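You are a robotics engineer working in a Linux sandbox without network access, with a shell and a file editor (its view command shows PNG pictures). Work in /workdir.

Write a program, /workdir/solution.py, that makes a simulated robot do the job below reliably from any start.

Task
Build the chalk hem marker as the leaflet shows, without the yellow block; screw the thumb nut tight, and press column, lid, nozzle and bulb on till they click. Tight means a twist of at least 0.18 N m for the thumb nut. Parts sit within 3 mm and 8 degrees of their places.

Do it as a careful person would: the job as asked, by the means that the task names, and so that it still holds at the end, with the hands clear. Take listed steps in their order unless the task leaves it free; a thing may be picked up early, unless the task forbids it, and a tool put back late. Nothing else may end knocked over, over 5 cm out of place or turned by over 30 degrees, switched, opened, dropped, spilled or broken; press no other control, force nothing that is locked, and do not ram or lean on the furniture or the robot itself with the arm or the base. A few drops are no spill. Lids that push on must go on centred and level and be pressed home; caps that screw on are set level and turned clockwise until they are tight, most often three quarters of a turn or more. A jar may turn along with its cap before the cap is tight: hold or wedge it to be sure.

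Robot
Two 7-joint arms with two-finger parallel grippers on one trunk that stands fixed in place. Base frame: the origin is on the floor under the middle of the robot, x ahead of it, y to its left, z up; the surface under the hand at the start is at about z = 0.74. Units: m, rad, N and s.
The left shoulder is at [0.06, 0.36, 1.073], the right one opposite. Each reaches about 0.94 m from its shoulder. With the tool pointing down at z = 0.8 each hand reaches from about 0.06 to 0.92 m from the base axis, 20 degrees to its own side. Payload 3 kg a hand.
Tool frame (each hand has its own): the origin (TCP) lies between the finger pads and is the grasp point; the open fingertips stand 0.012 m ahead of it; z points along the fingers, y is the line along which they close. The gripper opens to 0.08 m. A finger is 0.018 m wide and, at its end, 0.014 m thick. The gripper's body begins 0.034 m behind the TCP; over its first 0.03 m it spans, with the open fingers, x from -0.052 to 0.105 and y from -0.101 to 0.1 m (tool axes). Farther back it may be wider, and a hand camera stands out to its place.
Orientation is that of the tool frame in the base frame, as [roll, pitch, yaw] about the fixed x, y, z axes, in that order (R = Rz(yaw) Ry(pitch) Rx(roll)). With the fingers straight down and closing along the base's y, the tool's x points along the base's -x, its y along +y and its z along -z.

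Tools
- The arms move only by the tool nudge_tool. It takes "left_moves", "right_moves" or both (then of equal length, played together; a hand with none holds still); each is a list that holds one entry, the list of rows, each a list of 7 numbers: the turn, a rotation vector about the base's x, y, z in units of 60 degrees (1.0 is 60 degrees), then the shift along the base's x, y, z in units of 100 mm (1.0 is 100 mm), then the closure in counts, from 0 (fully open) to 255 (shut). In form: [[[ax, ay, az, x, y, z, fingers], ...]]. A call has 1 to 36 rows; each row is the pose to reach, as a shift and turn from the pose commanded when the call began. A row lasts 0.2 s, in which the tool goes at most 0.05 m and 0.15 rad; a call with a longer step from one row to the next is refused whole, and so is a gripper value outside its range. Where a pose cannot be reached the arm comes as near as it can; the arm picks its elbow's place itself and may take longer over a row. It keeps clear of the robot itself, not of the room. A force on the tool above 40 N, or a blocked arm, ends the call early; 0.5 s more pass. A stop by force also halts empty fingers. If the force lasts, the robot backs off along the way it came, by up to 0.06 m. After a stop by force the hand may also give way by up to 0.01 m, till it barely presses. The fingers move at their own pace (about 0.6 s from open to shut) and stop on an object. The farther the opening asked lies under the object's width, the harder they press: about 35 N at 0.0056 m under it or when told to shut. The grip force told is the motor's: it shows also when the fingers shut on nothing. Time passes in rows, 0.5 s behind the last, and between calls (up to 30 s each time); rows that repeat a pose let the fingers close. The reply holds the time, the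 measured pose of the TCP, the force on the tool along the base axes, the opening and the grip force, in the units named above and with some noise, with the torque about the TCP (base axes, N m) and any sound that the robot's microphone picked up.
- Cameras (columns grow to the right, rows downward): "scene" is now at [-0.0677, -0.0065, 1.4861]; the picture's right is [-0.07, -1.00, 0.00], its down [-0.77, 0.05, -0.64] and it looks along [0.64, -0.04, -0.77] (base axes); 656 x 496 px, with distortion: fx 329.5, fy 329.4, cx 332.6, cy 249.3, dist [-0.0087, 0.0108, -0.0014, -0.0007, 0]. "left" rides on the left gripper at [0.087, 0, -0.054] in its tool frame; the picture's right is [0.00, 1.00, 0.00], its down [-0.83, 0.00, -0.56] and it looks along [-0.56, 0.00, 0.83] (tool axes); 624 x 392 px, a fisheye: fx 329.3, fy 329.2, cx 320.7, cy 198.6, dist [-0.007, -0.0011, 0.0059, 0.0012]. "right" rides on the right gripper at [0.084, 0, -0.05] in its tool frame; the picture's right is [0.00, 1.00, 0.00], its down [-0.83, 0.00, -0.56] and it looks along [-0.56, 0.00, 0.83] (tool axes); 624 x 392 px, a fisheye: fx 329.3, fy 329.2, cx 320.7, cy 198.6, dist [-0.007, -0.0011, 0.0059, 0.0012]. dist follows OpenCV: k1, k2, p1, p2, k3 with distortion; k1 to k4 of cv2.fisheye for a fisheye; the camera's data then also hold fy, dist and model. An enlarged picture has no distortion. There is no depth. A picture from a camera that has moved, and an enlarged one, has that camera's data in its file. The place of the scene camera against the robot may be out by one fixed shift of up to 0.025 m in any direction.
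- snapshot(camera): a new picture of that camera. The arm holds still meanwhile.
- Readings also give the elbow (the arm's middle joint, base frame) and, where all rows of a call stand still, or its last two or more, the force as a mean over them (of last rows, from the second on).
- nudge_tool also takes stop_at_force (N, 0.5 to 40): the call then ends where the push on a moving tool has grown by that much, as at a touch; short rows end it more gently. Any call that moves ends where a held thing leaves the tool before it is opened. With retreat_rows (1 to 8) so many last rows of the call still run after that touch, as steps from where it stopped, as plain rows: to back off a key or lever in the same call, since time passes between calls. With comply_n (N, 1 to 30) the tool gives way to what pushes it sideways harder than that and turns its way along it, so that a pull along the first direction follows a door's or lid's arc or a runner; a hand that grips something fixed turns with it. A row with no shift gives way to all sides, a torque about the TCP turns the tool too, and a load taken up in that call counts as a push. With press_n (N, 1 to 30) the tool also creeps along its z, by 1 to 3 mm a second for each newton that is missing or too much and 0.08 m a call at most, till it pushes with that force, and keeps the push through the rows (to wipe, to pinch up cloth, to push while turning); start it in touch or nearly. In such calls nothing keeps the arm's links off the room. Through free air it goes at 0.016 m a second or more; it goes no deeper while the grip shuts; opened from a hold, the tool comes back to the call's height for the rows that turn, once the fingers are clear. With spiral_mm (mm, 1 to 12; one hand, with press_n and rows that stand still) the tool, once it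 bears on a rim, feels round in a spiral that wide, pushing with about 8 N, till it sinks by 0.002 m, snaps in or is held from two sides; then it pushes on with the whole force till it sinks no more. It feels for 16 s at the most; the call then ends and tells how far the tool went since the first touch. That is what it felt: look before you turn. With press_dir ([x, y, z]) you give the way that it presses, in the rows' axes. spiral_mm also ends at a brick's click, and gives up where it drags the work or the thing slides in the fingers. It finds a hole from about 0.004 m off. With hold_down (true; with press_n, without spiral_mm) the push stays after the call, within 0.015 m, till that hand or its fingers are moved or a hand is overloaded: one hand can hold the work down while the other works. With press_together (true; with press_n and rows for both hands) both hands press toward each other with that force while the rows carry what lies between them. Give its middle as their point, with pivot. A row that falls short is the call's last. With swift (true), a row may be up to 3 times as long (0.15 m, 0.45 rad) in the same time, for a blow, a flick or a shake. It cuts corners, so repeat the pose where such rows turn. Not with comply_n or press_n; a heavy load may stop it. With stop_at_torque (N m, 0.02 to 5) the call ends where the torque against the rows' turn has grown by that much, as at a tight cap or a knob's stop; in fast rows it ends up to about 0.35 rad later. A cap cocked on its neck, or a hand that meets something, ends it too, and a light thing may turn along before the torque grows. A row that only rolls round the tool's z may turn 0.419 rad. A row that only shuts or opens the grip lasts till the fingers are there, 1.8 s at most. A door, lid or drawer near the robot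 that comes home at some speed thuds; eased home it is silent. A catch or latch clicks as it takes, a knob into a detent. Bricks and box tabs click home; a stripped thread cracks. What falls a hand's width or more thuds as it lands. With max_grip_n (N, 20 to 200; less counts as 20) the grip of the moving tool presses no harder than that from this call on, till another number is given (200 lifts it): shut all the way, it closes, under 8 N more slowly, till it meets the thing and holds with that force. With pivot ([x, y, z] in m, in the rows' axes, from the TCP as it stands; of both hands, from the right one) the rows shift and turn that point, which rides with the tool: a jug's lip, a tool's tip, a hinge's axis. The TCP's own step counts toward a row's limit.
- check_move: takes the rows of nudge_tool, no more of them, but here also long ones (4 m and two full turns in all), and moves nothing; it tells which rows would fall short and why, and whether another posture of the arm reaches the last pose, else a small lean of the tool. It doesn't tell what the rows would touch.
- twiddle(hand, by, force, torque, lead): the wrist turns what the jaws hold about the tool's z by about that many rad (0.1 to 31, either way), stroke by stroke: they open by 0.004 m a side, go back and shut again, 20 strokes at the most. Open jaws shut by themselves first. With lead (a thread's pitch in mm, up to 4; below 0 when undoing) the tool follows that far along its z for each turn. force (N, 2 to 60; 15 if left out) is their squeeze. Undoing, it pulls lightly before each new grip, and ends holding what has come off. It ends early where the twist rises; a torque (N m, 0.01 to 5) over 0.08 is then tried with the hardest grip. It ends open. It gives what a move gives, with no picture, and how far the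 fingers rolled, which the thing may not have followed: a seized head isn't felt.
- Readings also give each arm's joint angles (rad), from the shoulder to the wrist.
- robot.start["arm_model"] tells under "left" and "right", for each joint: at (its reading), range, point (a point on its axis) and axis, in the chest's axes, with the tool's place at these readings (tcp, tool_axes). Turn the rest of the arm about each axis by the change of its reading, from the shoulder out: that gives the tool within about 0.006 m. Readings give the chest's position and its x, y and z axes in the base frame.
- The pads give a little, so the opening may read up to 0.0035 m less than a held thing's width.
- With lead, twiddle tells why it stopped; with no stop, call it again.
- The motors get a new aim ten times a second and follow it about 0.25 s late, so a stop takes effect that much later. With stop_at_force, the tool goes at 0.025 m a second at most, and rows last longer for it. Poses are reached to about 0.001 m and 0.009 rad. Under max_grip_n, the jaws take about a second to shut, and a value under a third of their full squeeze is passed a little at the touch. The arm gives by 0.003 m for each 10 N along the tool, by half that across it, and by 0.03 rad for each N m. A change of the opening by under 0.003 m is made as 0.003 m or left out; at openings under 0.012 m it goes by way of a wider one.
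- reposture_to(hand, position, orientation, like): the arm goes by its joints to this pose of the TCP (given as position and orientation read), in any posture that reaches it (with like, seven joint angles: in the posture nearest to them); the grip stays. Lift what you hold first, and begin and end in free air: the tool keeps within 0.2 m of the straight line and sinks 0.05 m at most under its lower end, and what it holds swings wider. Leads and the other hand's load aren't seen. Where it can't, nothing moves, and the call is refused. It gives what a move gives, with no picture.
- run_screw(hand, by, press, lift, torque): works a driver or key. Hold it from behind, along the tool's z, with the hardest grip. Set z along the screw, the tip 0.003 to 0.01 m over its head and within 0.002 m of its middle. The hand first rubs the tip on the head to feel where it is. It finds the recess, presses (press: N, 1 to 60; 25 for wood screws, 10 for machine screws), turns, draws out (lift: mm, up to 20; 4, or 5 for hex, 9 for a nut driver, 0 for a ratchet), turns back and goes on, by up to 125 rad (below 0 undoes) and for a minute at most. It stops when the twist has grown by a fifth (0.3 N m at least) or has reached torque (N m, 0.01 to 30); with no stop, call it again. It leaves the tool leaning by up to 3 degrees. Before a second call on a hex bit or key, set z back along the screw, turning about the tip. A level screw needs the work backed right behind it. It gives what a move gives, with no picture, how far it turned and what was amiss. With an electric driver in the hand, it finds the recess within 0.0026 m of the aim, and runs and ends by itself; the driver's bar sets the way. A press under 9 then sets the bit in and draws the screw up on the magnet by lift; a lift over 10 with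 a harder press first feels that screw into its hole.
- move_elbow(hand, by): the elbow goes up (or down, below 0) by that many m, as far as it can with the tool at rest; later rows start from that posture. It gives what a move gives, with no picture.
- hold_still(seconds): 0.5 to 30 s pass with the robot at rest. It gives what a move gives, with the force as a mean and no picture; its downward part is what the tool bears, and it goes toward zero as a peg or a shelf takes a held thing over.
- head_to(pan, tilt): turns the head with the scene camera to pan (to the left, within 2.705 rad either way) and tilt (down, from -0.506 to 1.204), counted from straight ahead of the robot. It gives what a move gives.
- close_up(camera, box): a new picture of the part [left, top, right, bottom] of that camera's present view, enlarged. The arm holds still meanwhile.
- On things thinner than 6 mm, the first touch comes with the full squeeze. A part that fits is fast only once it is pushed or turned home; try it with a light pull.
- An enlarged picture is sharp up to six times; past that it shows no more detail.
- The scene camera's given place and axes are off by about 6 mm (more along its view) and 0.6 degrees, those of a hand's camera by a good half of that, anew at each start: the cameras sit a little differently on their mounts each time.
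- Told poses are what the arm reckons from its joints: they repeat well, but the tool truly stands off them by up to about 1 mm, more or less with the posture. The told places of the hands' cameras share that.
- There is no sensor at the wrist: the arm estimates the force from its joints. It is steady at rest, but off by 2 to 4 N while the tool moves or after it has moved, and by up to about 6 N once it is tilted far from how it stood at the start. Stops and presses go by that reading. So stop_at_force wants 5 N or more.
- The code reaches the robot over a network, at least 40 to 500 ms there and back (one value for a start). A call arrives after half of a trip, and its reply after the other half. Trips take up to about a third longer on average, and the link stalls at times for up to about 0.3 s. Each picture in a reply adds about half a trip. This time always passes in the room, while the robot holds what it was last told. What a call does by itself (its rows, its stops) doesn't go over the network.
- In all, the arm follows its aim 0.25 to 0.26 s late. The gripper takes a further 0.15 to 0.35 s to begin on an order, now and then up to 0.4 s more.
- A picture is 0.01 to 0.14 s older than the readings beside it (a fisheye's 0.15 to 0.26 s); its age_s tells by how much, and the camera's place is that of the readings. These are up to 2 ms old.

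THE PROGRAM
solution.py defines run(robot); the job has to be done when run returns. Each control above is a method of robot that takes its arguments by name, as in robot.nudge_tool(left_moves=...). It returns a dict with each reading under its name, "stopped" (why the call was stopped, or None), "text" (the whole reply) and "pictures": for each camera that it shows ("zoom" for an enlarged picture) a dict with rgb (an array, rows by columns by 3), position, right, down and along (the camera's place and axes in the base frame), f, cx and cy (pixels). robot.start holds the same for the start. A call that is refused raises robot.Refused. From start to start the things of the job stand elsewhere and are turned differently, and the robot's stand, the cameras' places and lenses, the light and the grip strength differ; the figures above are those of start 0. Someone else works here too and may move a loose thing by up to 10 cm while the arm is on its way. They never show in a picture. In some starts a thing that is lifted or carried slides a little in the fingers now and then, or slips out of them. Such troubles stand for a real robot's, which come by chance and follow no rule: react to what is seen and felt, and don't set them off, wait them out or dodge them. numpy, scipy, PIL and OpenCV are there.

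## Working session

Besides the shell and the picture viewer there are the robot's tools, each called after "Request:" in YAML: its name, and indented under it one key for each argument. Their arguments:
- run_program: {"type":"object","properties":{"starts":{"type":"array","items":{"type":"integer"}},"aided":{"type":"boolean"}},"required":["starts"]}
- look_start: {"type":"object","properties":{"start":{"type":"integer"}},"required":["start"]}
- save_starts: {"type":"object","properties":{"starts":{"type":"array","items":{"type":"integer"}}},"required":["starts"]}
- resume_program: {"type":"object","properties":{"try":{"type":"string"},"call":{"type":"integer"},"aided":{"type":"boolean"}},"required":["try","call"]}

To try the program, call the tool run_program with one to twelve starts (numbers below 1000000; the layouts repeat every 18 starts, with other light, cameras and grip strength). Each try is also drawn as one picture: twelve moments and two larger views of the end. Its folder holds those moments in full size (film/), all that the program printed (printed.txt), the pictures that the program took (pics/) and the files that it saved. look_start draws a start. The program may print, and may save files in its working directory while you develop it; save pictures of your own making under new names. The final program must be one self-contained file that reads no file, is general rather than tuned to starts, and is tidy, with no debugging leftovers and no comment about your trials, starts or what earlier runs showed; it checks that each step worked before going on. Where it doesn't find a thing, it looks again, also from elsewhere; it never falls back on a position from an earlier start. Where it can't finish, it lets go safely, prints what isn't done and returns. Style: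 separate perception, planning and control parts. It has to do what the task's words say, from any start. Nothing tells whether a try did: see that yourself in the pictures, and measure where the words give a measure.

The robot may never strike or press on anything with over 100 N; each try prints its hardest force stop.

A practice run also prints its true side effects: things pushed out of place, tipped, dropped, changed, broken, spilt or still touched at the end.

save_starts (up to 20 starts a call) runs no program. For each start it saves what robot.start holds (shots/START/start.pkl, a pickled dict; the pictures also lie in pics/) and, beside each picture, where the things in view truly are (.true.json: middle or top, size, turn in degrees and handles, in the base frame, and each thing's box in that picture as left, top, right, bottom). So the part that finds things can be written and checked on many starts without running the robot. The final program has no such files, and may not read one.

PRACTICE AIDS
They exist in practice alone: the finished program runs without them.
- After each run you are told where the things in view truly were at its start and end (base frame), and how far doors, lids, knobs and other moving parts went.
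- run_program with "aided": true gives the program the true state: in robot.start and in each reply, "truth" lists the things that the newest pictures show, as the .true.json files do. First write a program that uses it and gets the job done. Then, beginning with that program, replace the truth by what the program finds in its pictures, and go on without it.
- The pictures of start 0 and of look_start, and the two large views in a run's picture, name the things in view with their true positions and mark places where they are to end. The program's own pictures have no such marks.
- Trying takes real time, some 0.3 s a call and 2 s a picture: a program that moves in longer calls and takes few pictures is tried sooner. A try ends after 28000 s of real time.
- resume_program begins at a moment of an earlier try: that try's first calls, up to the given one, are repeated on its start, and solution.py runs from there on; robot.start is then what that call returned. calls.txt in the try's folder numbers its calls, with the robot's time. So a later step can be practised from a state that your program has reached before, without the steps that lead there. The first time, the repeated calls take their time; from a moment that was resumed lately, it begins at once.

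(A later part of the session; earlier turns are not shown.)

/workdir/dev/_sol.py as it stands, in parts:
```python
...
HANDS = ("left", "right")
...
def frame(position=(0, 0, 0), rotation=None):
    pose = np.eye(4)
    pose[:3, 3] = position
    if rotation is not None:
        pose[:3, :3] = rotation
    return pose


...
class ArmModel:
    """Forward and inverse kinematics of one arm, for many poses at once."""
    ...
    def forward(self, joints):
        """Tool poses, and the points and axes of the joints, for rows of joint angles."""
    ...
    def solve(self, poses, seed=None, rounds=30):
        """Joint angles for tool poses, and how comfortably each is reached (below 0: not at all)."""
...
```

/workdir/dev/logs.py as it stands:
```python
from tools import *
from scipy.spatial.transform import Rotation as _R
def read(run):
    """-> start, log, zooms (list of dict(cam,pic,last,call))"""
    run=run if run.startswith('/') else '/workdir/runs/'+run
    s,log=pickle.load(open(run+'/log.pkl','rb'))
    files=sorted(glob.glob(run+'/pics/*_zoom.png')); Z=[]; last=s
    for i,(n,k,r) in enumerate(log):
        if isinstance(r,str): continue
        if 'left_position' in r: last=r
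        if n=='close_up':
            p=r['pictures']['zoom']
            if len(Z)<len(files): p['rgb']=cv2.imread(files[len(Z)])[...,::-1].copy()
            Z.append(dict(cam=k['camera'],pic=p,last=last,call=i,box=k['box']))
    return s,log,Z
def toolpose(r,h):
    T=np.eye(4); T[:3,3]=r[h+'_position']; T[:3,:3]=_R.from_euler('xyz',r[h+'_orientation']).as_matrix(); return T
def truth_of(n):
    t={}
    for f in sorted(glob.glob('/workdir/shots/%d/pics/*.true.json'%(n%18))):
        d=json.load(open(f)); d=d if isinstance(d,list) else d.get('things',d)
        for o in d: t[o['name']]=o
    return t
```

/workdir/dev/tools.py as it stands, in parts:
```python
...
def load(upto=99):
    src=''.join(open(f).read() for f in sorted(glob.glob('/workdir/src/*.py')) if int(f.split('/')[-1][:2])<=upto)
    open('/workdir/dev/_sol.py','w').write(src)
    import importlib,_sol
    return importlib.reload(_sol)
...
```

View /workdir/pics/a.png

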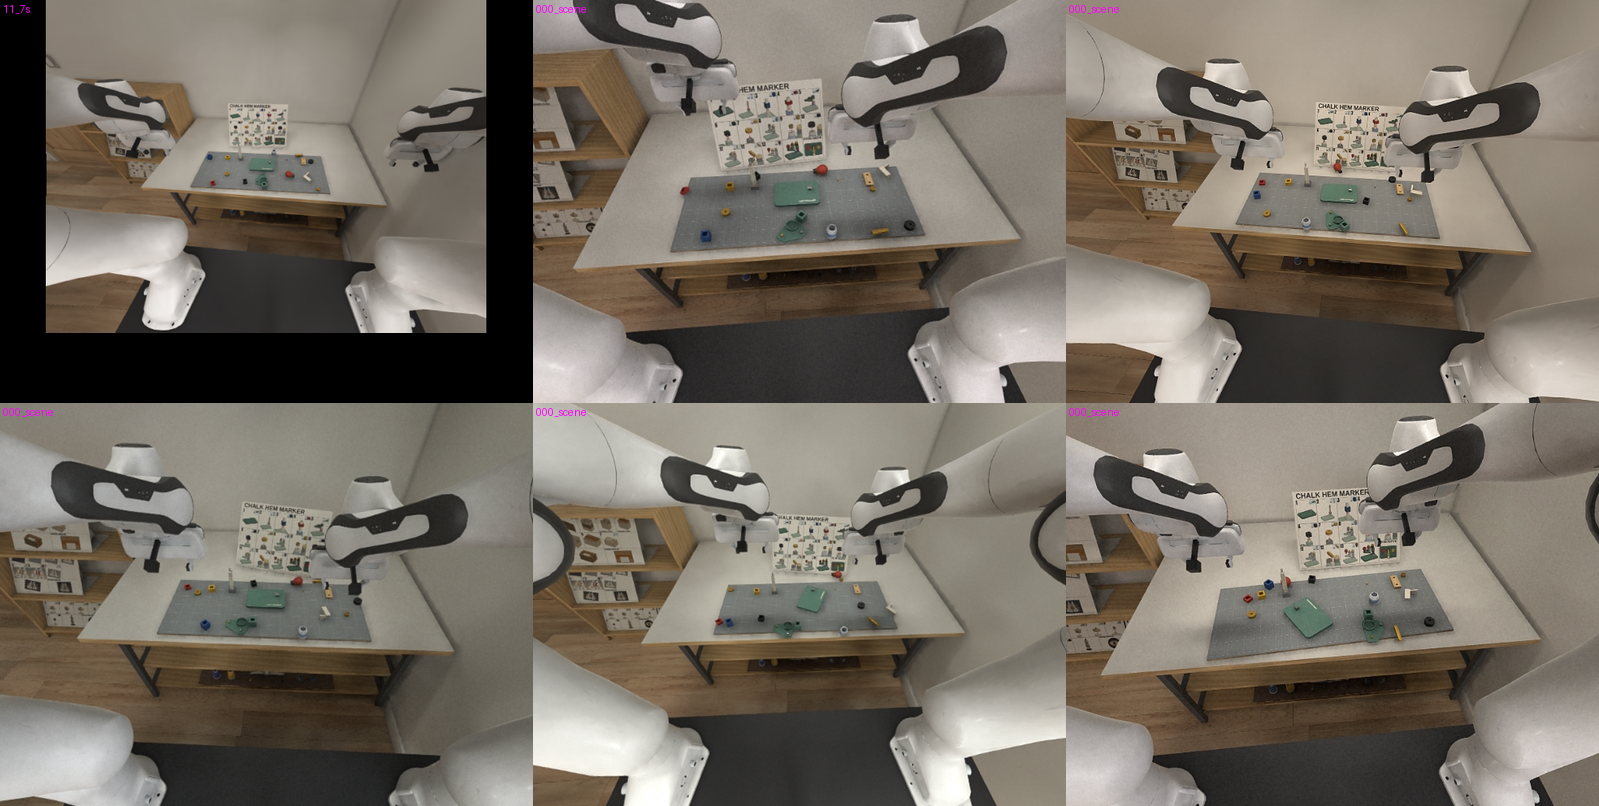

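```bash
cd /workdir/dev && cat > t12.py <<'E'
from logs import *
S=load(60)
from _sol import *
import matplotlib; matplotlib.use('Agg')
E
python3 -c "import matplotlib" 2>&1; cat > t12.py <<'E'
from logs import *
S=load(60)
from _sol import *
np.set_printoptions(linewidth=200,legacy='1.25',suppress=True)
for run in sys.argv[1:]:
    s,log=pickle.load(open('/workdir/runs/%s/log.pkl'%run,'rb'))
    models={h:ArmModel(s['arm_model'][h],np.array(s['chest position'])) for h in HANDS}
    if run==sys.argv[1]: print(s['arm_model']['right']['range'], models['right'].points.round(3))
    last=None
    for i,(n,k,r) in enumerate(log,1):
        if n!='nudge_tool' or isinstance(r,str): continue
        h='left' if 'left_moves' in k else 'right'
        T=frame(r[h+'_position'],Rotation.from_euler('xyz',r[h+'_orientation']).as_matrix())
        q,c=models[h].solve(T); e=models[h].forward(q)[1][0,3]
        real=models[h].forward(np.array([r[h+'_joint angles']]))[1][0]
        el=np.array(r[h+'_elbow'])
        key=(h,tuple((el/0.04).round()))
        if np.linalg.norm(e-el)>0.12 and (last is None or np.linalg.norm(el-last)>0.05):
            print(run[4:],i,h[0],'tcp',T[:3,3].round(2),'z',T[:3,2].round(2),'q',np.round(r[h+'_joint angles'],1),'mine',q[0].round(1),'elbow',el.round(2),'mine',e.round(2),'wrist',real[5].round(2)); last=el
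E
export OMP_NUM_THREADS=1 OPENBLAS_NUM_THREADS=1; python3 t12.py 016_start17 016_start12 016_start7 016_start0 016_start16 013_start12| cut -c1-260
```

```text
Traceback (most recent call last):
  File "<string>", line 1, in <module>
    import matplotlib
ModuleNotFoundError: No module named 'matplotlib'
[[-2.86234, 2.86234], [-1.72788, 1.72788], [-2.86234, 2.86234], [0.10472, 3.03687], [-2.86234, 2.86234], [-0.57596, 3.12414], [-3.64774, 2.07694]] [[ 0.06  -0.36   1.073]
 [ 0.06  -0.36   1.073]
 [-0.069 -0.38   1.361]
 [ 0.004 -0.361  1.395]
 [ 0.369 -0.276  1.278]
 [ 0.369 -0.276  1.278]
 [ 0.455 -0.257  1.171]]
start17 210 r tcp [ 0.43 -0.54  1.04] z [-0.  0. -1.] q [ 0.5 -0.6 -0.9  2.5 -0.5  1.1 -0. ] mine [-0.3 -0.4 -0.2  2.6 -0.1  1.  -0.4] elbow [-0.03 -0.49  1.36] mine [ 0.02 -0.36  1.4 ] wrist [ 0.34 -0.54  1.25]
start17 246 r tcp [ 0.67 -0.38  0.82] z [ 0.   -0.01 -1.  ] q [ 2.2 -0.9 -2.1  1.9 -1.1  0.9 -1.8] mine [ 0.   0.6 -0.   2.   0.   0.6 -2.4] elbow [ 0.27 -0.55  1.22] mine [ 0.3  -0.36  1.3 ] wrist [ 0.59 -0.43  1.03]
start17 252 r tcp [ 0.56 -0.09  0.92] z [-0. -0. -1.] q [ 2.4 -0.8 -1.8  2.1 -0.9  1.1 -1.5] mine [ 0.4  0.3  0.1  2.1 -0.   0.8 -2.1] elbow [ 0.3  -0.45  1.28] mine [ 0.21 -0.29  1.36] wrist [ 0.52 -0.17  1.13]
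start17 261 r tcp [ 0.54 -0.32  0.82] z [-0.15  0.15 -0.98] q [ 1.9 -0.9 -2.   2.3 -0.9  0.9 -1.7] mine [ 0.   0.3  0.   2.4  0.3  0.6 -2.5] elbow [ 0.23 -0.58  1.24] mine [ 0.24 -0.35  1.35] wrist [ 0.5  -0.4   1.02]
start17 268 r tcp [ 0.56 -0.09  0.92] z [-0.15  0.15 -0.98] q [ 2.4 -0.9 -1.8  2.  -0.8  1.1 -1.4] mine [ 0.3  0.3  0.1  2.1  0.2  0.9 -2.1] elbow [ 0.3  -0.48  1.25] mine [ 0.22 -0.3   1.35] wrist [ 0.54 -0.19  1.12]
start17 278 r tcp [ 0.58 -0.43  0.84] z [-0.16  0.14 -0.98] q [ 1.8 -1.  -1.9  2.1 -0.9  1.1 -2. ] mine [-0.1  0.4 -0.1  2.2  0.2  0.8 -2.7] elbow [ 0.2  -0.61  1.23] mine [ 0.25 -0.38  1.34] wrist [ 0.53 -0.5   1.05]
start17 280 r tcp [ 0.58 -0.4   0.85] z [-0.4  -0.15 -0.91] q [ 2.4 -0.7 -2.3  2.  -0.7  1.3  0.1] mine [ 0.   0.5 -0.1  2.  -0.1  1.1 -0.3] elbow [ 0.27 -0.49  1.28] mine [ 0.28 -0.36  1.32] wrist [ 0.59 -0.4   1.07]
start17 288 r tcp [ 0.51 -0.37  0.82] z [ 0.02  0.54 -0.84] q [ 1.5 -1.1 -1.9  2.4 -0.8  0.7 -1.4] mine [-0.1  0.3 -0.   2.4  0.9  0.7 -2.6] elbow [ 0.13 -0.66  1.19] mine [ 0.23 -0.38  1.35] wrist [ 0.42 -0.5   0.98]
start17 291 r tcp [ 0.57 -0.38  0.79] z [ 0.06 -0.55 -0.83] q [ 2.4 -0.7 -2.3  2.2 -1.4  1.1 -0.7] mine [ 0.2  0.5 -0.1  2.3 -1.   0.6 -0.8] elbow [ 0.28 -0.48  1.28] mine [ 0.27 -0.33  1.32] wrist [ 0.52 -0.34  1.  ]
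start17 307 r tcp [ 0.58 -0.4   0.85] z [-0.42  0.   -0.91] q [ 0.8  0.8 -0.9  1.9  0.6  1.3 -0.5] mine [-0.   0.5 -0.1  2.   0.   1.1 -0.1] elbow [ 0.29 -0.23  1.27] mine [ 0.28 -0.37  1.31] wrist [ 0.6  -0.37  1.07]
start17 311 r tcp [ 0.57 -0.35  0.81] z [ 0.05 -0.56 -0.83] q [ 1.2  0.8 -1.   2.3  0.1  0.5 -1.6] mine [ 0.2  0.4 -0.1  2.3 -0.9  0.7 -0.9] elbow [ 0.21 -0.15  1.27] mine [ 0.26 -0.32  1.33] wrist [ 0.47 -0.25  0.99]
start17 359 r tcp [ 0.43 -0.54  1.04] z [ 0.  0. -1.] q [ 0.5 -0.6 -0.9  2.5 -0.5  1.1 -0. ] mine [-0.3 -0.4 -0.2  2.6 -0.1  1.  -0.4] elbow [-0.03 -0.48  1.36] mine [ 0.01 -0.36  1.4 ] wrist [ 0.34 -0.54  1.25]
start17 367 l tcp [ 0.52 -0.05  0.91] z [ 0.8   0.2  -0.56] q [ 2.   1.  -1.2  2.2 -0.3  0.2 -1.5] mine [ 0.8  0.4  0.1  2.1 -1.5  0.9 -0.8] elbow [0.   0.08 1.23] mine [0.19 0.22 1.33] wrist [ 0.34 -0.    1.03]
start17 459 l tcp [ 0.52 -0.05  0.91] z [ 0.8   0.2  -0.56] q [ 1.8  0.7 -1.1  2.2 -1.   0.4 -1. ] mine [ 0.8  0.4  0.1  2.1 -1.5  0.9 -0.8] elbow [0.07 0.12 1.29] mine [0.19 0.22 1.33] wrist [ 0.37 -0.01  1.07]
start17 479 r tcp [0.69 0.04 0.84] z [-0.04  0.21 -0.98] q [-0.1  1.2  1.   1.3 -0.8  1.  -0.9] mine [ 0.4  0.9  0.1  1.4  0.1  0.8 -1.3] elbow [ 0.38 -0.33  1.15] mine [ 0.32 -0.23  1.22] wrist [ 0.64 -0.07  1.03]
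start17 481 r tcp [ 0.43 -0.54  1.04] z [ 0.  0. -1.] q [-2.5  0.7  2.1  2.5 -0.6  1.2  0.1] mine [-0.3 -0.4 -0.2  2.6 -0.1  1.  -0.4] elbow [-0.04 -0.52  1.34] mine [ 0.02 -0.36  1.4 ] wrist [ 0.34 -0.55  1.25]
start17 488 l tcp [ 0.52 -0.05  0.91] z [ 0.8   0.2  -0.56] q [ 1.8  0.7 -1.   2.2 -1.   0.4 -1. ] mine [ 0.8  0.4  0.1  2.1 -1.5  0.9 -0.8] elbow [0.07 0.12 1.29] mine [0.19 0.22 1.33] wrist [ 0.36 -0.01  1.07]
start12 109 l tcp [0.55 0.29 0.82] z [-0.   -0.01 -1.  ] q [-0.8  0.5  0.9  2.4 -0.8  0.6 -1.9] mine [ 0.1  0.3  0.   2.4  0.   0.4 -2.4] elbow [0.25 0.47 1.32] mine [0.24 0.33 1.34] wrist [0.48 0.35 1.02]
start12 129 l tcp [ 0.55 -0.08  0.89] z [-0.  0. -1.] q [-0.1  0.9  1.1  1.7 -0.9  1.1 -2.8] mine [ 0.6  0.6  0.1  1.8 -0.1  0.8 -3.3] elbow [0.35 0.33 1.23] mine [0.25 0.21 1.3 ] wrist [ 0.52 -0.    1.1 ]
start12 153 r tcp [ 0.56 -0.07  0.89] z [-0.  0. -1.] q [-0.5  0.7  1.1  2.1 -0.8  0.9 -1.2] mine [ 0.4  0.3  0.1  2.1 -0.   0.7 -1.7] elbow [ 0.3  -0.41  1.29] mine [ 0.22 -0.28  1.34] wrist [ 0.51 -0.15  1.09]
start12 154 r tcp [ 0.56 -0.07  0.89] z [ 0.  0. -1.] q [-0.6  0.9  1.3  2.1 -1.1  1.1 -2.6] mine [ 0.4  0.3  0.1  2.1 -0.1  0.7 -3.3] elbow [ 0.32 -0.46  1.24] mine [ 0.22 -0.28  1.34] wrist [ 0.52 -0.15  1.1 ]
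start12 155 r tcp [ 0.56 -0.07  0.89] z [-0.    0.01 -1.  ] q [-0.4  0.6  1.   2.1 -0.7  0.8 -0.4] mine [ 0.4  0.3  0.1  2.1 -0.   0.7 -0.9] elbow [ 0.28 -0.39  1.31] mine [ 0.22 -0.28  1.34] wrist [ 0.51 -0.14  1.09]
start12 159 r tcp [ 0.55 -0.07  0.89] z [ 0. -0. -1.] q [-0.6  0.9  1.3  2.1 -1.1  1.1 -2.6] mine [ 0.4  0.3  0.1  2.1 -0.1  0.7 -3.2] elbow [ 0.32 -0.45  1.24] mine [ 0.22 -0.28  1.34] wrist [ 0.52 -0.15  1.1 ]
start12 160 r tcp [ 0.56 -0.07  0.89] z [-0.  0. -1.] q [-0.4  0.6  1.   2.1 -0.7  0.8 -0.4] mine [ 0.4  0.3  0.1  2.1 -0.   0.7 -0.8] elbow [ 0.29 -0.39  1.31] mine [ 0.22 -0.28  1.34] wrist [ 0.51 -0.14  1.09]
start12 164 r tcp [ 0.56 -0.07  0.89] z [-0. -0. -1.] q [-0.6  0.9  1.3  2.  -1.1  1.1 -2.6] mine [ 0.4  0.3  0.1  2.1 -0.1  0.7 -3.2] elbow [ 0.32 -0.45  1.24] mine [ 0.22 -0.28  1.34] wrist [ 0.52 -0.15  1.09]
start12 165 r tcp [ 0.56 -0.07  0.89] z [-0.    0.01 -1.  ] q [-0.4  0.6  1.   2.1 -0.7  0.8 -0.4] mine [ 0.4  0.3  0.1  2.1 -0.   0.7 -0.8] elbow [ 0.29 -0.39  1.31] mine [ 0.22 -0.28  1.34] wrist [ 0.51 -0.15  1.09]
start12 169 r tcp [ 0.56 -0.07  0.89] z [-0. -0. -1.] q [-0.6  0.9  1.3  2.  -1.1  1.1 -2.6] mine [ 0.4  0.3  0.1  2.1 -0.1  0.7 -3.2] elbow [ 0.32 -0.45  1.24] mine [ 0.22 -0.28  1.34] wrist [ 0.52 -0.15  1.1 ]
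start12 170 r tcp [ 0.55 -0.07  0.89] z [-0.  0. -1.] q [-0.4  0.6  1.   2.1 -0.7  0.8 -0.4] mine [ 0.4  0.3  0.1  2.1 -0.1  0.7 -0.8] elbow [ 0.29 -0.39  1.31] mine [ 0.22 -0.28  1.34] wrist [ 0.51 -0.14  1.09]
start12 174 r tcp [ 0.55 -0.07  0.89] z [ 0. -0. -1.] q [-0.6  0.9  1.3  2.1 -1.1  1.1 -2.6] mine [ 0.4  0.3  0.1  2.1 -0.1  0.7 -3.2] elbow [ 0.32 -0.46  1.24] mine [ 0.22 -0.28  1.34] wrist [ 0.52 -0.15  1.09]
start12 175 r tcp [ 0.55 -0.07  0.89] z [ 0.  0. -1.] q [-0.4  0.6  1.   2.1 -0.7  0.8 -0.4] mine [ 0.4  0.3  0.1  2.1 -0.   0.7 -0.8] elbow [ 0.29 -0.39  1.31] mine [ 0.22 -0.28  1.34] wrist [ 0.51 -0.15  1.09]
start12 179 r tcp [ 0.56 -0.07  0.89] z [ 0. -0. -1.] q [-0.6  0.9  1.3  2.1 -1.1  1.1 -2.6] mine [ 0.4  0.3  0.1  2.1 -0.1  0.7 -3.2] elbow [ 0.32 -0.46  1.24] mine [ 0.22 -0.28  1.34] wrist [ 0.52 -0.15  1.1 ]
start12 180 r tcp [ 0.55 -0.07  0.89] z [-0.  0. -1.] q [-0.4  0.6  1.   2.1 -0.7  0.8 -0.4] mine [ 0.4  0.3  0.1  2.1 -0.1  0.7 -0.8] elbow [ 0.29 -0.39  1.31] mine [ 0.22 -0.28  1.34] wrist [ 0.51 -0.14  1.1 ]
start12 184 r tcp [ 0.55 -0.07  0.89] z [-0. -0. -1.] q [-0.6  0.9  1.3  2.  -1.1  1.1 -2.6] mine [ 0.4  0.3  0.1  2.1 -0.1  0.7 -3.2] elbow [ 0.32 -0.46  1.24] mine [ 0.22 -0.28  1.34] wrist [ 0.52 -0.15  1.1 ]
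start12 185 r tcp [ 0.55 -0.07  0.89] z [ 0.    0.01 -1.  ] q [-0.5  0.6  1.   2.1 -0.7  0.8 -0.4] mine [ 0.4  0.3  0.1  2.1 -0.   0.7 -0.8] elbow [ 0.29 -0.39  1.31] mine [ 0.22 -0.28  1.34] wrist [ 0.51 -0.14  1.09]
start12 189 r tcp [ 0.55 -0.07  0.89] z [-0. -0. -1.] q [-0.6  0.9  1.3  2.  -1.1  1.1 -2.6] mine [ 0.4  0.3  0.1  2.1 -0.1  0.7 -3.2] elbow [ 0.32 -0.46  1.24] mine [ 0.22 -0.28  1.34] wrist [ 0.52 -0.15  1.1 ]
start12 190 r tcp [ 0.55 -0.07  0.89] z [-0.    0.01 -1.  ] q [-0.4  0.6  1.   2.1 -0.7  0.8 -0.4] mine [ 0.4  0.3  0.1  2.1 -0.   0.7 -0.8] elbow [ 0.29 -0.39  1.31] mine [ 0.22 -0.28  1.34] wrist [ 0.51 -0.14  1.09]
start12 194 r tcp [ 0.55 -0.07  0.89] z [ 0. -0. -1.] q [-0.6  0.9  1.3  2.1 -1.1  1.1 -2.6] mine [ 0.4  0.3  0.1  2.1 -0.1  0.7 -3.2] elbow [ 0.32 -0.46  1.24] mine [ 0.22 -0.28  1.34] wrist [ 0.52 -0.15  1.09]
start12 348 r tcp [ 0.63 -0.12  0.85] z [-0.2  -0.   -0.98] q [-0.3  0.8  0.8  1.7 -0.6  1.1  0.7] mine [0.3 0.6 0.1 1.8 0.  1.  0.4] elbow [ 0.33 -0.39  1.25] mine [ 0.29 -0.28  1.29] wrist [ 0.61 -0.18  1.07]
start12 350 r tcp [ 0.64 -0.15  0.85] z [-0.1   0.18 -0.98] q [-0.7  1.1  1.2  1.9 -0.9  1.  -1.3] mine [ 0.2  0.5  0.1  1.9  0.2  0.7 -2. ] elbow [ 0.33 -0.49  1.2 ] mine [ 0.28 -0.3   1.3 ] wrist [ 0.6  -0.25  1.05]
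start12 352 r tcp [ 0.63 -0.17  0.82] z [-0.08  0.55 -0.83] q [-0.9  1.2  1.2  2.  -0.8  0.7 -1.1] mine [ 0.1  0.6  0.2  2.   0.8  0.7 -2.2] elbow [ 0.31 -0.56  1.14] mine [ 0.3  -0.33  1.29] wrist [ 0.57 -0.32  0.97]
start12 366 r tcp [ 0.43 -0.54  1.04] z [-0. -0. -1.] q [-2.5  0.7  2.2  2.5 -0.6  1.1  0. ] mine [-0.3 -0.4 -0.2  2.5 -0.1  1.  -0.4] elbow [-0.04 -0.51  1.35] mine [ 0.02 -0.36  1.4 ] wrist [ 0.34 -0.54  1.25]
start12 377 r tcp [ 0.63 -0.12  0.85] z [-0.2   0.   -0.98] q [-2.1 -0.8  2.4  1.7  0.6  1.1  0. ] mine [0.3 0.6 0.1 1.8 0.  1.  0.4] elbow [ 0.25 -0.17  1.26] mine [ 0.29 -0.28  1.29] wrist [ 0.59 -0.12  1.07]
start12 395 r tcp [ 0.43 -0.54  1.04] z [ 0. -0. -1.] q [-1.6 -0.8  1.1  2.5  0.7  1.2 -1. ] mine [-0.3 -0.4 -0.2  2.6 -0.1  1.  -0.4] elbow [ 0.14 -0.17  1.32] mine [ 0.02 -0.36  1.4 ] wrist [ 0.39 -0.46  1.25]
start12 406 r tcp [ 0.63 -0.12  0.85] z [-0.21  0.   -0.98] q [-1.9 -1.1  2.   1.7  1.   1.3 -0.2] mine [0.3 0.6 0.1 1.8 0.  1.  0.3] elbow [ 0.22 -0.1   1.2 ] mine [ 0.29 -0.28  1.29] wrist [ 0.59 -0.1   1.07]
start12 408 r tcp [ 0.64 -0.15  0.85] z [-0.11  0.18 -0.98] q [-2.  -0.8  2.2  1.9  1.   1.  -2.4] mine [ 0.2  0.5  0.1  1.9  0.2  0.7 -2. ] elbow [ 0.24 -0.16  1.26] mine [ 0.28 -0.3   1.3 ] wrist [ 0.58 -0.16  1.06]
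start12 412 r tcp [ 0.63 -0.16  0.81] z [-0.12  0.53 -0.84] q [-2.2 -0.8  2.4  1.9  1.3  1.2 -2.3] mine [ 0.1  0.6  0.2  1.9  0.7  0.7 -2.1] elbow [ 0.27 -0.19  1.25] mine [ 0.31 -0.33  1.28] wrist [ 0.59 -0.23  1.02]
start12 416 r tcp [0.49 0.02 0.9 ] z [-0.14 -0.69 -0.71] q [-1.5 -1.1  2.1  1.5  0.4  1.7 -0.9] mine [ 0.8  0.7  0.1  1.5 -0.4  1.7 -0.4] elbow [ 0.12 -0.06  1.18] mine [ 0.25 -0.16  1.25] wrist [0.45 0.14 1.08]
start12 418 r tcp [ 0.63 -0.14  0.79] z [-0.11  0.53 -0.84] q [-2.3 -0.8  2.4  1.9  1.4  1.1 -2.3] mine [ 0.1  0.7  0.2  1.9  0.8  0.7 -2.1] elbow [ 0.27 -0.18  1.24] mine [ 0.32 -0.32  1.27] wrist [ 0.58 -0.21  1.  ]
start12 424 r tcp [ 0.43 -0.54  1.04] z [ 0.  0. -1.] q [-1.6 -0.8  1.1  2.5  0.7  1.2 -1. ] mine [-0.3 -0.4 -0.2  2.6 -0.1  1.  -0.4] elbow [ 0.14 -0.17  1.32] mine [ 0.01 -0.36  1.4 ] wrist [ 0.38 -0.46  1.25]
start12 435 r tcp [ 0.63 -0.12  0.85] z [-0.2  -0.   -0.98] q [-1.9 -1.1  2.   1.7  1.   1.3 -0.2] mine [0.3 0.6 0.1 1.8 0.  1.  0.3] elbow [ 0.22 -0.1   1.2 ] mine [ 0.29 -0.28  1.29] wrist [ 0.59 -0.1   1.07]
start12 437 r tcp [ 0.64 -0.15  0.85] z [-0.1   0.18 -0.98] q [-2.  -0.8  2.2  1.9  1.   1.1 -2.4] mine [ 0.2  0.5  0.1  1.9  0.2  0.7 -2. ] elbow [ 0.23 -0.15  1.26] mine [ 0.28 -0.3   1.3 ] wrist [ 0.58 -0.16  1.06]
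start12 442 r tcp [ 0.63 -0.13  0.77] z [-0.07  0.54 -0.84] q [-2.2 -0.9  2.4  1.9  1.4  1.1 -2.4] mine [ 0.1  0.7  0.2  1.9  0.8  0.6 -2.2] elbow [ 0.28 -0.17  1.23] mine [ 0.32 -0.32  1.26] wrist [ 0.57 -0.2   0.98]
start12 445 r tcp [0.49 0.02 0.9 ] z [-0.14 -0.69 -0.71] q [-1.5 -1.1  2.1  1.5  0.4  1.7 -0.9] mine [ 0.8  0.7  0.1  1.5 -0.4  1.7 -0.4] elbow [ 0.12 -0.06  1.18] mine [ 0.25 -0.16  1.25] wrist [0.44 0.14 1.08]
start7 323 r tcp [ 0.46 -0.27  0.77] z [ 0.18  0.37 -0.91] q [-0.8  0.7  1.   2.6  1.1 -0.2 -2.8] mine [ 0.2  0.4  0.   2.5  1.7  0.3 -3.1] elbow [ 0.27 -0.48  1.29] mine [ 0.24 -0.32  1.34] wrist [ 0.38 -0.27  0.98]
start7 348 l tcp [0.43 0.54 1.04] z [ 0.  0. -1.] q [ 0.6 -0.7 -1.   2.5 -0.6  1.1  0. ] mine [-0.3 -0.4 -0.2  2.6 -0.1  1.  -0.4] elbow [-0.04  0.51  1.35] mine [0.02 0.36 1.4 ] wrist [0.34 0.54 1.24]
start0 356 r tcp [ 0.69 -0.14  0.83] z [-0.04  0.21 -0.98] q [-0.5  1.   0.9  1.7 -0.7  0.9 -1.1] mine [ 0.2  0.7  0.1  1.7  0.2  0.7 -1.6] elbow [ 0.35 -0.44  1.21] mine [ 0.31 -0.3   1.27] wrist [ 0.63 -0.24  1.03]
start0 372 r tcp [ 0.43 -0.54  1.04] z [-0.  0. -1.] q [-2.6  0.7  2.2  2.5 -0.6  1.1  0. ] mine [-0.3 -0.4 -0.2  2.6 -0.1  1.  -0.4] elbow [-0.04 -0.51  1.35] mine [ 0.02 -0.36  1.4 ] wrist [ 0.34 -0.54  1.25]
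start0 385 r tcp [ 0.7  -0.14  0.84] z [-0.04  0.21 -0.98] q [-2.3 -0.8  2.5  1.7  0.9  1.  -2. ] mine [ 0.2  0.7  0.1  1.7  0.2  0.7 -1.6] elbow [ 0.28 -0.18  1.24] mine [ 0.31 -0.3   1.27] wrist [ 0.62 -0.16  1.05]
start0 393 r tcp [ 0.65 -0.03  0.92] z [ 0.16 -0.69 -0.71] q [-1.7 -1.3  1.9  1.4  0.4  1.4 -1.4] mine [ 0.7  0.8 -0.   1.4 -0.7  1.5 -0.9] elbow [ 0.17 -0.06  1.14] mine [ 0.27 -0.18  1.24] wrist [0.53 0.08 1.07]
start0 395 r tcp [ 0.69 -0.14  0.79] z [ 0.09  0.53 -0.85] q [-2.3 -0.9  2.4  1.8  1.5  1.  -2.3] mine [ 0.1  0.7  0.2  1.8  0.8  0.5 -2.1] elbow [ 0.29 -0.18  1.22] mine [ 0.33 -0.32  1.25] wrist [ 0.61 -0.2   0.99]
start0 401 r tcp [ 0.43 -0.54  1.04] z [ 0.01 -0.   -1.  ] q [-1.6 -0.8  1.1  2.5  0.7  1.2 -1. ] mine [-0.3 -0.4 -0.2  2.6 -0.1  1.  -0.4] elbow [ 0.14 -0.16  1.32] mine [ 0.01 -0.36  1.4 ] wrist [ 0.38 -0.46  1.25]
start0 412 r tcp [ 0.71 -0.13  0.83] z [-0.2   0.   -0.98] q [-2.1 -1.2  2.1  1.3  1.   1.4 -0.1] mine [0.3 0.8 0.1 1.4 0.  1.1 0.3] elbow [ 0.29 -0.14  1.15] mine [ 0.34 -0.27  1.22] wrist [ 0.67 -0.12  1.05]
start0 414 r tcp [ 0.7  -0.14  0.84] z [-0.04  0.21 -0.98] q [-2.1 -0.9  2.3  1.6  1.1  1.1 -2.1] mine [ 0.2  0.7  0.1  1.7  0.2  0.7 -1.6] elbow [ 0.27 -0.15  1.22] mine [ 0.32 -0.3   1.27] wrist [ 0.62 -0.16  1.05]
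start0 416 r tcp [ 0.69 -0.17  0.82] z [ 0.01  0.55 -0.83] q [-2.3 -0.9  2.4  1.7  1.4  1.1 -2.1] mine [ 0.   0.7  0.2  1.8  0.8  0.7 -1.9] elbow [ 0.29 -0.2   1.23] mine [ 0.32 -0.33  1.26] wrist [ 0.62 -0.24  1.02]
start0 422 r tcp [ 0.65 -0.03  0.92] z [ 0.16 -0.69 -0.71] q [-1.7 -1.3  1.9  1.4  0.4  1.4 -1.4] mine [ 0.7  0.8 -0.   1.4 -0.7  1.5 -0.9] elbow [ 0.17 -0.06  1.14] mine [ 0.27 -0.18  1.24] wrist [0.53 0.08 1.07]
start0 424 r tcp [ 0.7  -0.14  0.79] z [ 0.    0.53 -0.85] q [-2.3 -1.   2.4  1.7  1.5  1.1 -2.1] mine [ 0.1  0.8  0.2  1.8  0.7  0.6 -1.8] elbow [ 0.29 -0.18  1.21] mine [ 0.34 -0.32  1.24] wrist [ 0.62 -0.21  1.  ]
start0 430 r tcp [ 0.43 -0.54  1.04] z [ 0.  0. -1.] q [-1.7 -0.8  1.1  2.5  0.8  1.3 -1.1] mine [-0.3 -0.4 -0.2  2.6 -0.1  1.  -0.4] elbow [ 0.15 -0.16  1.31] mine [ 0.02 -0.36  1.4 ] wrist [ 0.39 -0.46  1.25]
start0 441 r tcp [ 0.71 -0.13  0.83] z [-0.21  0.   -0.98] q [-2.1 -1.2  2.1  1.3  1.   1.4 -0.1] mine [0.3 0.8 0.1 1.4 0.  1.1 0.3] elbow [ 0.29 -0.14  1.15] mine [ 0.34 -0.27  1.22] wrist [ 0.67 -0.12  1.05]
start0 443 r tcp [ 0.7  -0.14  0.84] z [-0.04  0.2  -0.98] q [-2.1 -1.   2.2  1.6  1.1  1.1 -2.1] mine [ 0.2  0.7  0.1  1.7  0.2  0.7 -1.6] elbow [ 0.27 -0.15  1.21] mine [ 0.32 -0.3   1.27] wrist [ 0.62 -0.15  1.05]
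start0 451 r tcp [ 0.65 -0.03  0.92] z [ 0.16 -0.69 -0.71] q [-1.7 -1.3  1.9  1.4  0.4  1.4 -1.4] mine [ 0.7  0.8 -0.   1.3 -0.7  1.5 -0.9] elbow [ 0.17 -0.06  1.14] mine [ 0.27 -0.18  1.24] wrist [0.53 0.08 1.07]
start16 181 l tcp [0.71 0.05 0.91] z [ 0.04 -0.21 -0.98] q [-0.3  0.9  0.9  1.5 -0.7  0.9 -0.7] mine [ 0.3  0.7  0.1  1.6  0.2  0.8 -1.1] elbow [0.35 0.38 1.22] mine [0.3  0.27 1.27] wrist [0.64 0.15 1.1 ]
start16 191 l tcp [0.43 0.54 1.04] z [ 0.   -0.01 -1.  ] q [-1.3 -0.5  0.8  2.5  0.4  1.  -0.8] mine [-0.3 -0.4 -0.2  2.5 -0.1  1.  -0.4] elbow [0.09 0.24 1.38] mine [0.02 0.36 1.4 ] wrist [0.37 0.48 1.25]
start16 210 r tcp [ 0.43 -0.54  1.04] z [-0. -0. -1.] q [-1.3 -0.5  0.8  2.5  0.4  1.  -0.8] mine [-0.3 -0.4 -0.2  2.6 -0.1  1.  -0.4] elbow [ 0.08 -0.24  1.38] mine [ 0.02 -0.36  1.4 ] wrist [ 0.37 -0.48  1.25]
start16 218 r tcp [ 0.73 -0.08  0.96] z [ 0.21 -0.   -0.98] q [-2.  -0.8  2.2  1.6  0.7  0.9  0. ] mine [ 0.4  0.6  0.   1.6 -0.1  0.8  0.5] elbow [ 0.23 -0.14  1.25] mine [ 0.28 -0.27  1.29] wrist [ 0.6  -0.08  1.14]
start16 224 r tcp [ 0.75 -0.08  0.89] z [ 0.  0. -1.] q [-2.1 -1.1  2.1  1.3  0.9  1.2 -0.6] mine [ 0.4  0.8  0.   1.3 -0.   1.  -0.2] elbow [ 0.28 -0.14  1.18] mine [ 0.33 -0.26  1.23] wrist [ 0.66 -0.08  1.09]
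start16 283 r tcp [ 0.43 -0.54  1.04] z [-0. -0. -1.] q [-1.7 -0.9  1.1  2.5  0.8  1.3 -1.1] mine [-0.3 -0.4 -0.2  2.6 -0.1  1.  -0.4] elbow [ 0.16 -0.15  1.3 ] mine [ 0.02 -0.36  1.4 ] wrist [ 0.39 -0.46  1.25]
start16 291 r tcp [ 0.73 -0.08  0.96] z [ 0.21 -0.   -0.98] q [-1.8 -1.2  1.8  1.5  1.2  1.2 -0.1] mine [ 0.4  0.6  0.   1.6 -0.2  0.8  0.5] elbow [ 0.21 -0.09  1.18] mine [ 0.28 -0.27  1.3 ] wrist [ 0.6  -0.06  1.14]
start16 296 r tcp [ 0.56 -0.23  0.84] z [-0.4   0.13 -0.91] q [-2.1 -0.8  2.2  2.   0.8  1.3 -2.9] mine [ 0.2  0.5  0.   2.   0.2  1.  -2.5] elbow [ 0.24 -0.17  1.27] mine [ 0.27 -0.32  1.32] wrist [ 0.57 -0.23  1.06]
start16 299 r tcp [ 0.54 -0.21  0.84] z [-0.11 -0.18 -0.98] q [-1.6 -1.   1.9  2.2  1.   1.1 -1.3] mine [ 0.3  0.3  0.   2.3 -0.2  0.7 -0.5] elbow [ 0.13 -0.08  1.22] mine [ 0.23 -0.3   1.34] wrist [ 0.48 -0.14  1.04]
start16 306 r tcp [ 0.68 -0.09  0.9 ] z [ 0.16 -0.12 -0.98] q [-1.8 -0.9  2.   1.7  0.8  0.9 -2.5] mine [ 0.4  0.5  0.   1.8 -0.3  0.7 -1.8] elbow [ 0.19 -0.11  1.23] mine [ 0.27 -0.26  1.3 ] wrist [ 0.56 -0.07  1.09]
start16 316 r tcp [ 0.59 -0.35  0.82] z [-0.32  0.27 -0.91] q [-2.3 -0.8  2.2  2.   0.9  1.3 -3.1] mine [-0.   0.5 -0.   2.   0.3  1.  -2.7] elbow [ 0.29 -0.22  1.25] mine [ 0.29 -0.37  1.31] wrist [ 0.59 -0.36  1.04]
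start16 318 r tcp [ 0.59 -0.32  0.82] z [-0.2  -0.07 -0.98] q [-1.9 -1.1  1.9  2.   1.1  1.2 -0.9] mine [ 0.1  0.5 -0.   2.1 -0.1  0.8 -0.2] elbow [ 0.23 -0.11  1.18] mine [ 0.27 -0.34  1.32] wrist [ 0.56 -0.26  1.03]
start16 323 r tcp [ 0.57 -0.33  0.76] z [-0.  0. -1.] q [-1.8 -1.3  1.9  2.2  1.5  1.1  0.4] mine [ 0.1  0.5 -0.   2.3  0.   0.3  1.3] elbow [ 0.22 -0.08  1.14] mine [ 0.29 -0.35  1.31] wrist [ 0.51 -0.27  0.97]
start16 335 r tcp [ 0.71 -0.37  0.83] z [-0. -0. -1.] q [-2.2 -1.3  1.9  1.7  1.3  1.2  0.4] mine [ 0.   0.6 -0.   1.8  0.   0.7  1. ] elbow [ 0.3  -0.15  1.14] mine [ 0.31 -0.36  1.28] wrist [ 0.64 -0.31  1.03]
start16 345 r tcp [ 0.7  -0.07  0.92] z [-0. -0. -1.] q [-2.  -1.   2.1  1.5  0.9  1.2 -2.5] mine [ 0.4  0.6  0.1  1.5 -0.   1.  -2. ] elbow [ 0.23 -0.12  1.21] mine [ 0.29 -0.26  1.28] wrist [ 0.61 -0.07  1.13]
start16 355 r tcp [ 0.84 -0.25  0.92] z [ 0.19  0.07 -0.98] q [-2.4 -1.2  2.   1.2  1.2  1.2 -0.7] mine [ 0.1  0.8  0.   1.3  0.   0.9 -0.2] elbow [ 0.33 -0.2   1.15] mine [ 0.35 -0.32  1.23] wrist [ 0.72 -0.24  1.11]
start16 357 r tcp [ 0.88 -0.19  0.86] z [ 0.4  -0.14 -0.91] q [-2.3 -1.5  1.9  1.   1.2  0.9  0.2] mine [ 0.3  1.  -0.1  1.1 -0.3  0.7  0.8] elbow [ 0.33 -0.18  1.08] mine [ 0.36 -0.28  1.16] wrist [ 0.72 -0.16  1.01]
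start16 359 r tcp [ 0.43 -0.54  1.04] z [-0. -0. -1.] q [-1.7 -0.9  1.1  2.5  0.8  1.3 -1.1] mine [-0.3 -0.4 -0.2  2.6 -0.1  1.  -0.4] elbow [ 0.16 -0.15  1.3 ] mine [ 0.02 -0.36  1.4 ] wrist [ 0.39 -0.46  1.25]
start16 367 r tcp [ 0.68 -0.12  0.94] z [-0. -0. -1.] q [-1.8 -1.1  1.8  1.6  1.1  1.4 -0.2] mine [ 0.3  0.5  0.1  1.7 -0.   0.9  0.4] elbow [ 0.21 -0.1   1.2 ] mine [ 0.27 -0.28  1.31] wrist [ 0.6  -0.1   1.15]
start16 369 r tcp [ 0.43 -0.54  1.04] z [-0. -0. -1.] q [-1.7 -0.9  1.1  2.5  0.8  1.3 -1.1] mine [-0.3 -0.4 -0.2  2.6 -0.1  1.  -0.4] elbow [ 0.16 -0.15  1.3 ] mine [ 0.02 -0.36  1.4 ] wrist [ 0.39 -0.46  1.25]
start16 377 r tcp [ 0.68 -0.12  0.94] z [-0. -0. -1.] q [-1.8 -1.1  1.8  1.6  1.1  1.4 -0.2] mine [ 0.3  0.5  0.1  1.7 -0.   0.9  0.4] elbow [ 0.21 -0.1   1.2 ] mine [ 0.27 -0.28  1.31] wrist [ 0.6  -0.1   1.15]
start16 379 r tcp [ 0.84 -0.22  0.92] z [ 0.2  -0.   -0.98] q [-2.3 -1.3  1.9  1.2  1.2  1.2 -0.3] mine [ 0.2  0.8 -0.   1.3 -0.   0.9  0.2] elbow [ 0.32 -0.18  1.14] mine [ 0.34 -0.31  1.23] wrist [ 0.71 -0.19  1.11]
start16 383 r tcp [ 0.43 -0.54  1.04] z [ 0.  0. -1.] q [-1.8 -1.   1.1  2.5  0.9  1.4 -1.2] mine [-0.3 -0.4 -0.2  2.6 -0.1  1.  -0.4] elbow [ 0.19 -0.13  1.26] mine [ 0.02 -0.36  1.4 ] wrist [ 0.4  -0.46  1.25]
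start16 391 r tcp [ 0.68 -0.12  0.94] z [ 0.  0. -1.] q [-1.8 -1.2  1.7  1.6  1.2  1.5 -0.2] mine [ 0.3  0.5  0.1  1.7 -0.   0.9  0.4] elbow [ 0.21 -0.08  1.17] mine [ 0.27 -0.29  1.31] wrist [ 0.6  -0.1   1.15]
start16 393 r tcp [ 0.84 -0.21  0.92] z [ 0.2  -0.   -0.98] q [-2.2 -1.4  1.8  1.2  1.3  1.3 -0.3] mine [ 0.2  0.8 -0.   1.3 -0.1  0.8  0.2] elbow [ 0.32 -0.17  1.13] mine [ 0.34 -0.3   1.23] wrist [ 0.71 -0.19  1.11]
start16 395 r tcp [ 0.87 -0.34  0.89] z [ 0.21  0.36 -0.91] q [-2.6 -1.3  2.   1.   1.6  1.4 -1.6] mine [-0.1  1.   0.1  1.1  0.4  0.9 -1.3] elbow [ 0.37 -0.27  1.12] mine [ 0.37 -0.38  1.19] wrist [ 0.75 -0.37  1.08]
start16 397 r tcp [ 0.43 -0.54  1.04] z [-0. -0. -1.] q [-1.9 -1.2  1.2  2.5  1.   1.5 -1.2] mine [-0.3 -0.4 -0.2  2.6 -0.1  1.  -0.4] elbow [ 0.21 -0.11  1.22] mine [ 0.02 -0.36  1.4 ] wrist [ 0.4  -0.46  1.25]
start16 405 r tcp [ 0.68 -0.12  0.94] z [-0. -0. -1.] q [-1.8 -1.4  1.6  1.6  1.4  1.6 -0.3] mine [ 0.3  0.5  0.1  1.7 -0.   0.9  0.4] elbow [ 0.21 -0.08  1.14] mine [ 0.27 -0.29  1.31] wrist [ 0.6  -0.1   1.15]
start16 407 r tcp [ 0.82 -0.26  0.91] z [ 0.2  -0.   -0.98] q [-2.2 -1.4  1.7  1.3  1.5  1.3 -0.4] mine [ 0.1  0.8 -0.   1.4 -0.   0.8  0.1] elbow [ 0.31 -0.16  1.1 ] mine [ 0.33 -0.32  1.25] wrist [ 0.7  -0.23  1.1 ]
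start12 66 l tcp [ 0.55 -0.08  0.92] z [ 0.01 -0.21 -0.98] q [-1.6 -0.8  2.1  1.8  1.   1.  -1.4] mine [ 0.5  0.5  0.2  1.9  0.1  0.7 -0.9] elbow [0.13 0.11 1.27] mine [0.24 0.24 1.32] wrist [ 0.46 -0.03  1.12]
start12 76 l tcp [0.43 0.54 1.04] z [ 0.  0. -1.] q [-1.5 -0.7  0.9  2.5  0.6  1.1 -0.9] mine [-0.3 -0.4 -0.2  2.6 -0.1  1.  -0.4] elbow [0.11 0.2  1.35] mine [0.02 0.36 1.4 ] wrist [0.38 0.47 1.25]
start12 95 l tcp [0.57 0.16 0.82] z [ 0.01  0.01 -1.  ] q [-1.6 -0.9  2.   2.1  1.1  0.9  0.1] mine [ 0.3  0.4  0.1  2.2 -0.1  0.5  0.9] elbow [0.15 0.09 1.24] mine [0.25 0.29 1.33] wrist [0.48 0.13 1.03]
start12 116 l tcp [0.55 0.29 0.76] z [ 0.  0. -1.] q [-2.3 -0.6  2.5  2.3  0.9  0.5 -3. ] mine [ 0.1  0.5 -0.   2.4 -0.   0.3 -2.4] elbow [0.25 0.21 1.29] mine [0.28 0.33 1.31] wrist [0.47 0.25 0.97]
start12 119 l tcp [ 0.55 -0.08  0.92] z [-0. -0. -1.] q [-1.6 -0.8  2.2  1.7  0.7  1.  -1.2] mine [ 0.6  0.5  0.1  1.8 -0.1  0.9 -0.8] elbow [0.14 0.11 1.27] mine [0.24 0.22 1.31] wrist [ 0.47 -0.05  1.12]
start12 133 l tcp [ 0.55 -0.08  0.93] z [-0.03  0.01 -1.  ] q [-1.5 -1.   1.9  1.7  1.   1.3 -0.4] mine [ 0.6  0.5  0.1  1.7 -0.1  0.9  0.2] elbow [0.11 0.07 1.22] mine [0.24 0.22 1.31] wrist [ 0.47 -0.07  1.14]
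start12 134 l tcp [0.43 0.54 1.04] z [ 0.  0. -1.] q [-1.6 -0.7  1.   2.5  0.7  1.2 -1. ] mine [-0.3 -0.4 -0.2  2.6 -0.1  1.  -0.4] elbow [0.13 0.18 1.34] mine [0.02 0.36 1.4 ] wrist [0.38 0.47 1.25]
start12 146 r tcp [0.43 0.   0.83] z [-0.19 -0.07 -0.98] q [-0.2  0.7  1.   2.1 -0.7  0.9 -2.3] mine [ 0.6  0.4  0.2  2.2  0.   0.7 -2.8] elbow [ 0.32 -0.35  1.28] mine [ 0.22 -0.24  1.33] wrist [ 0.44 -0.07  1.04]
```

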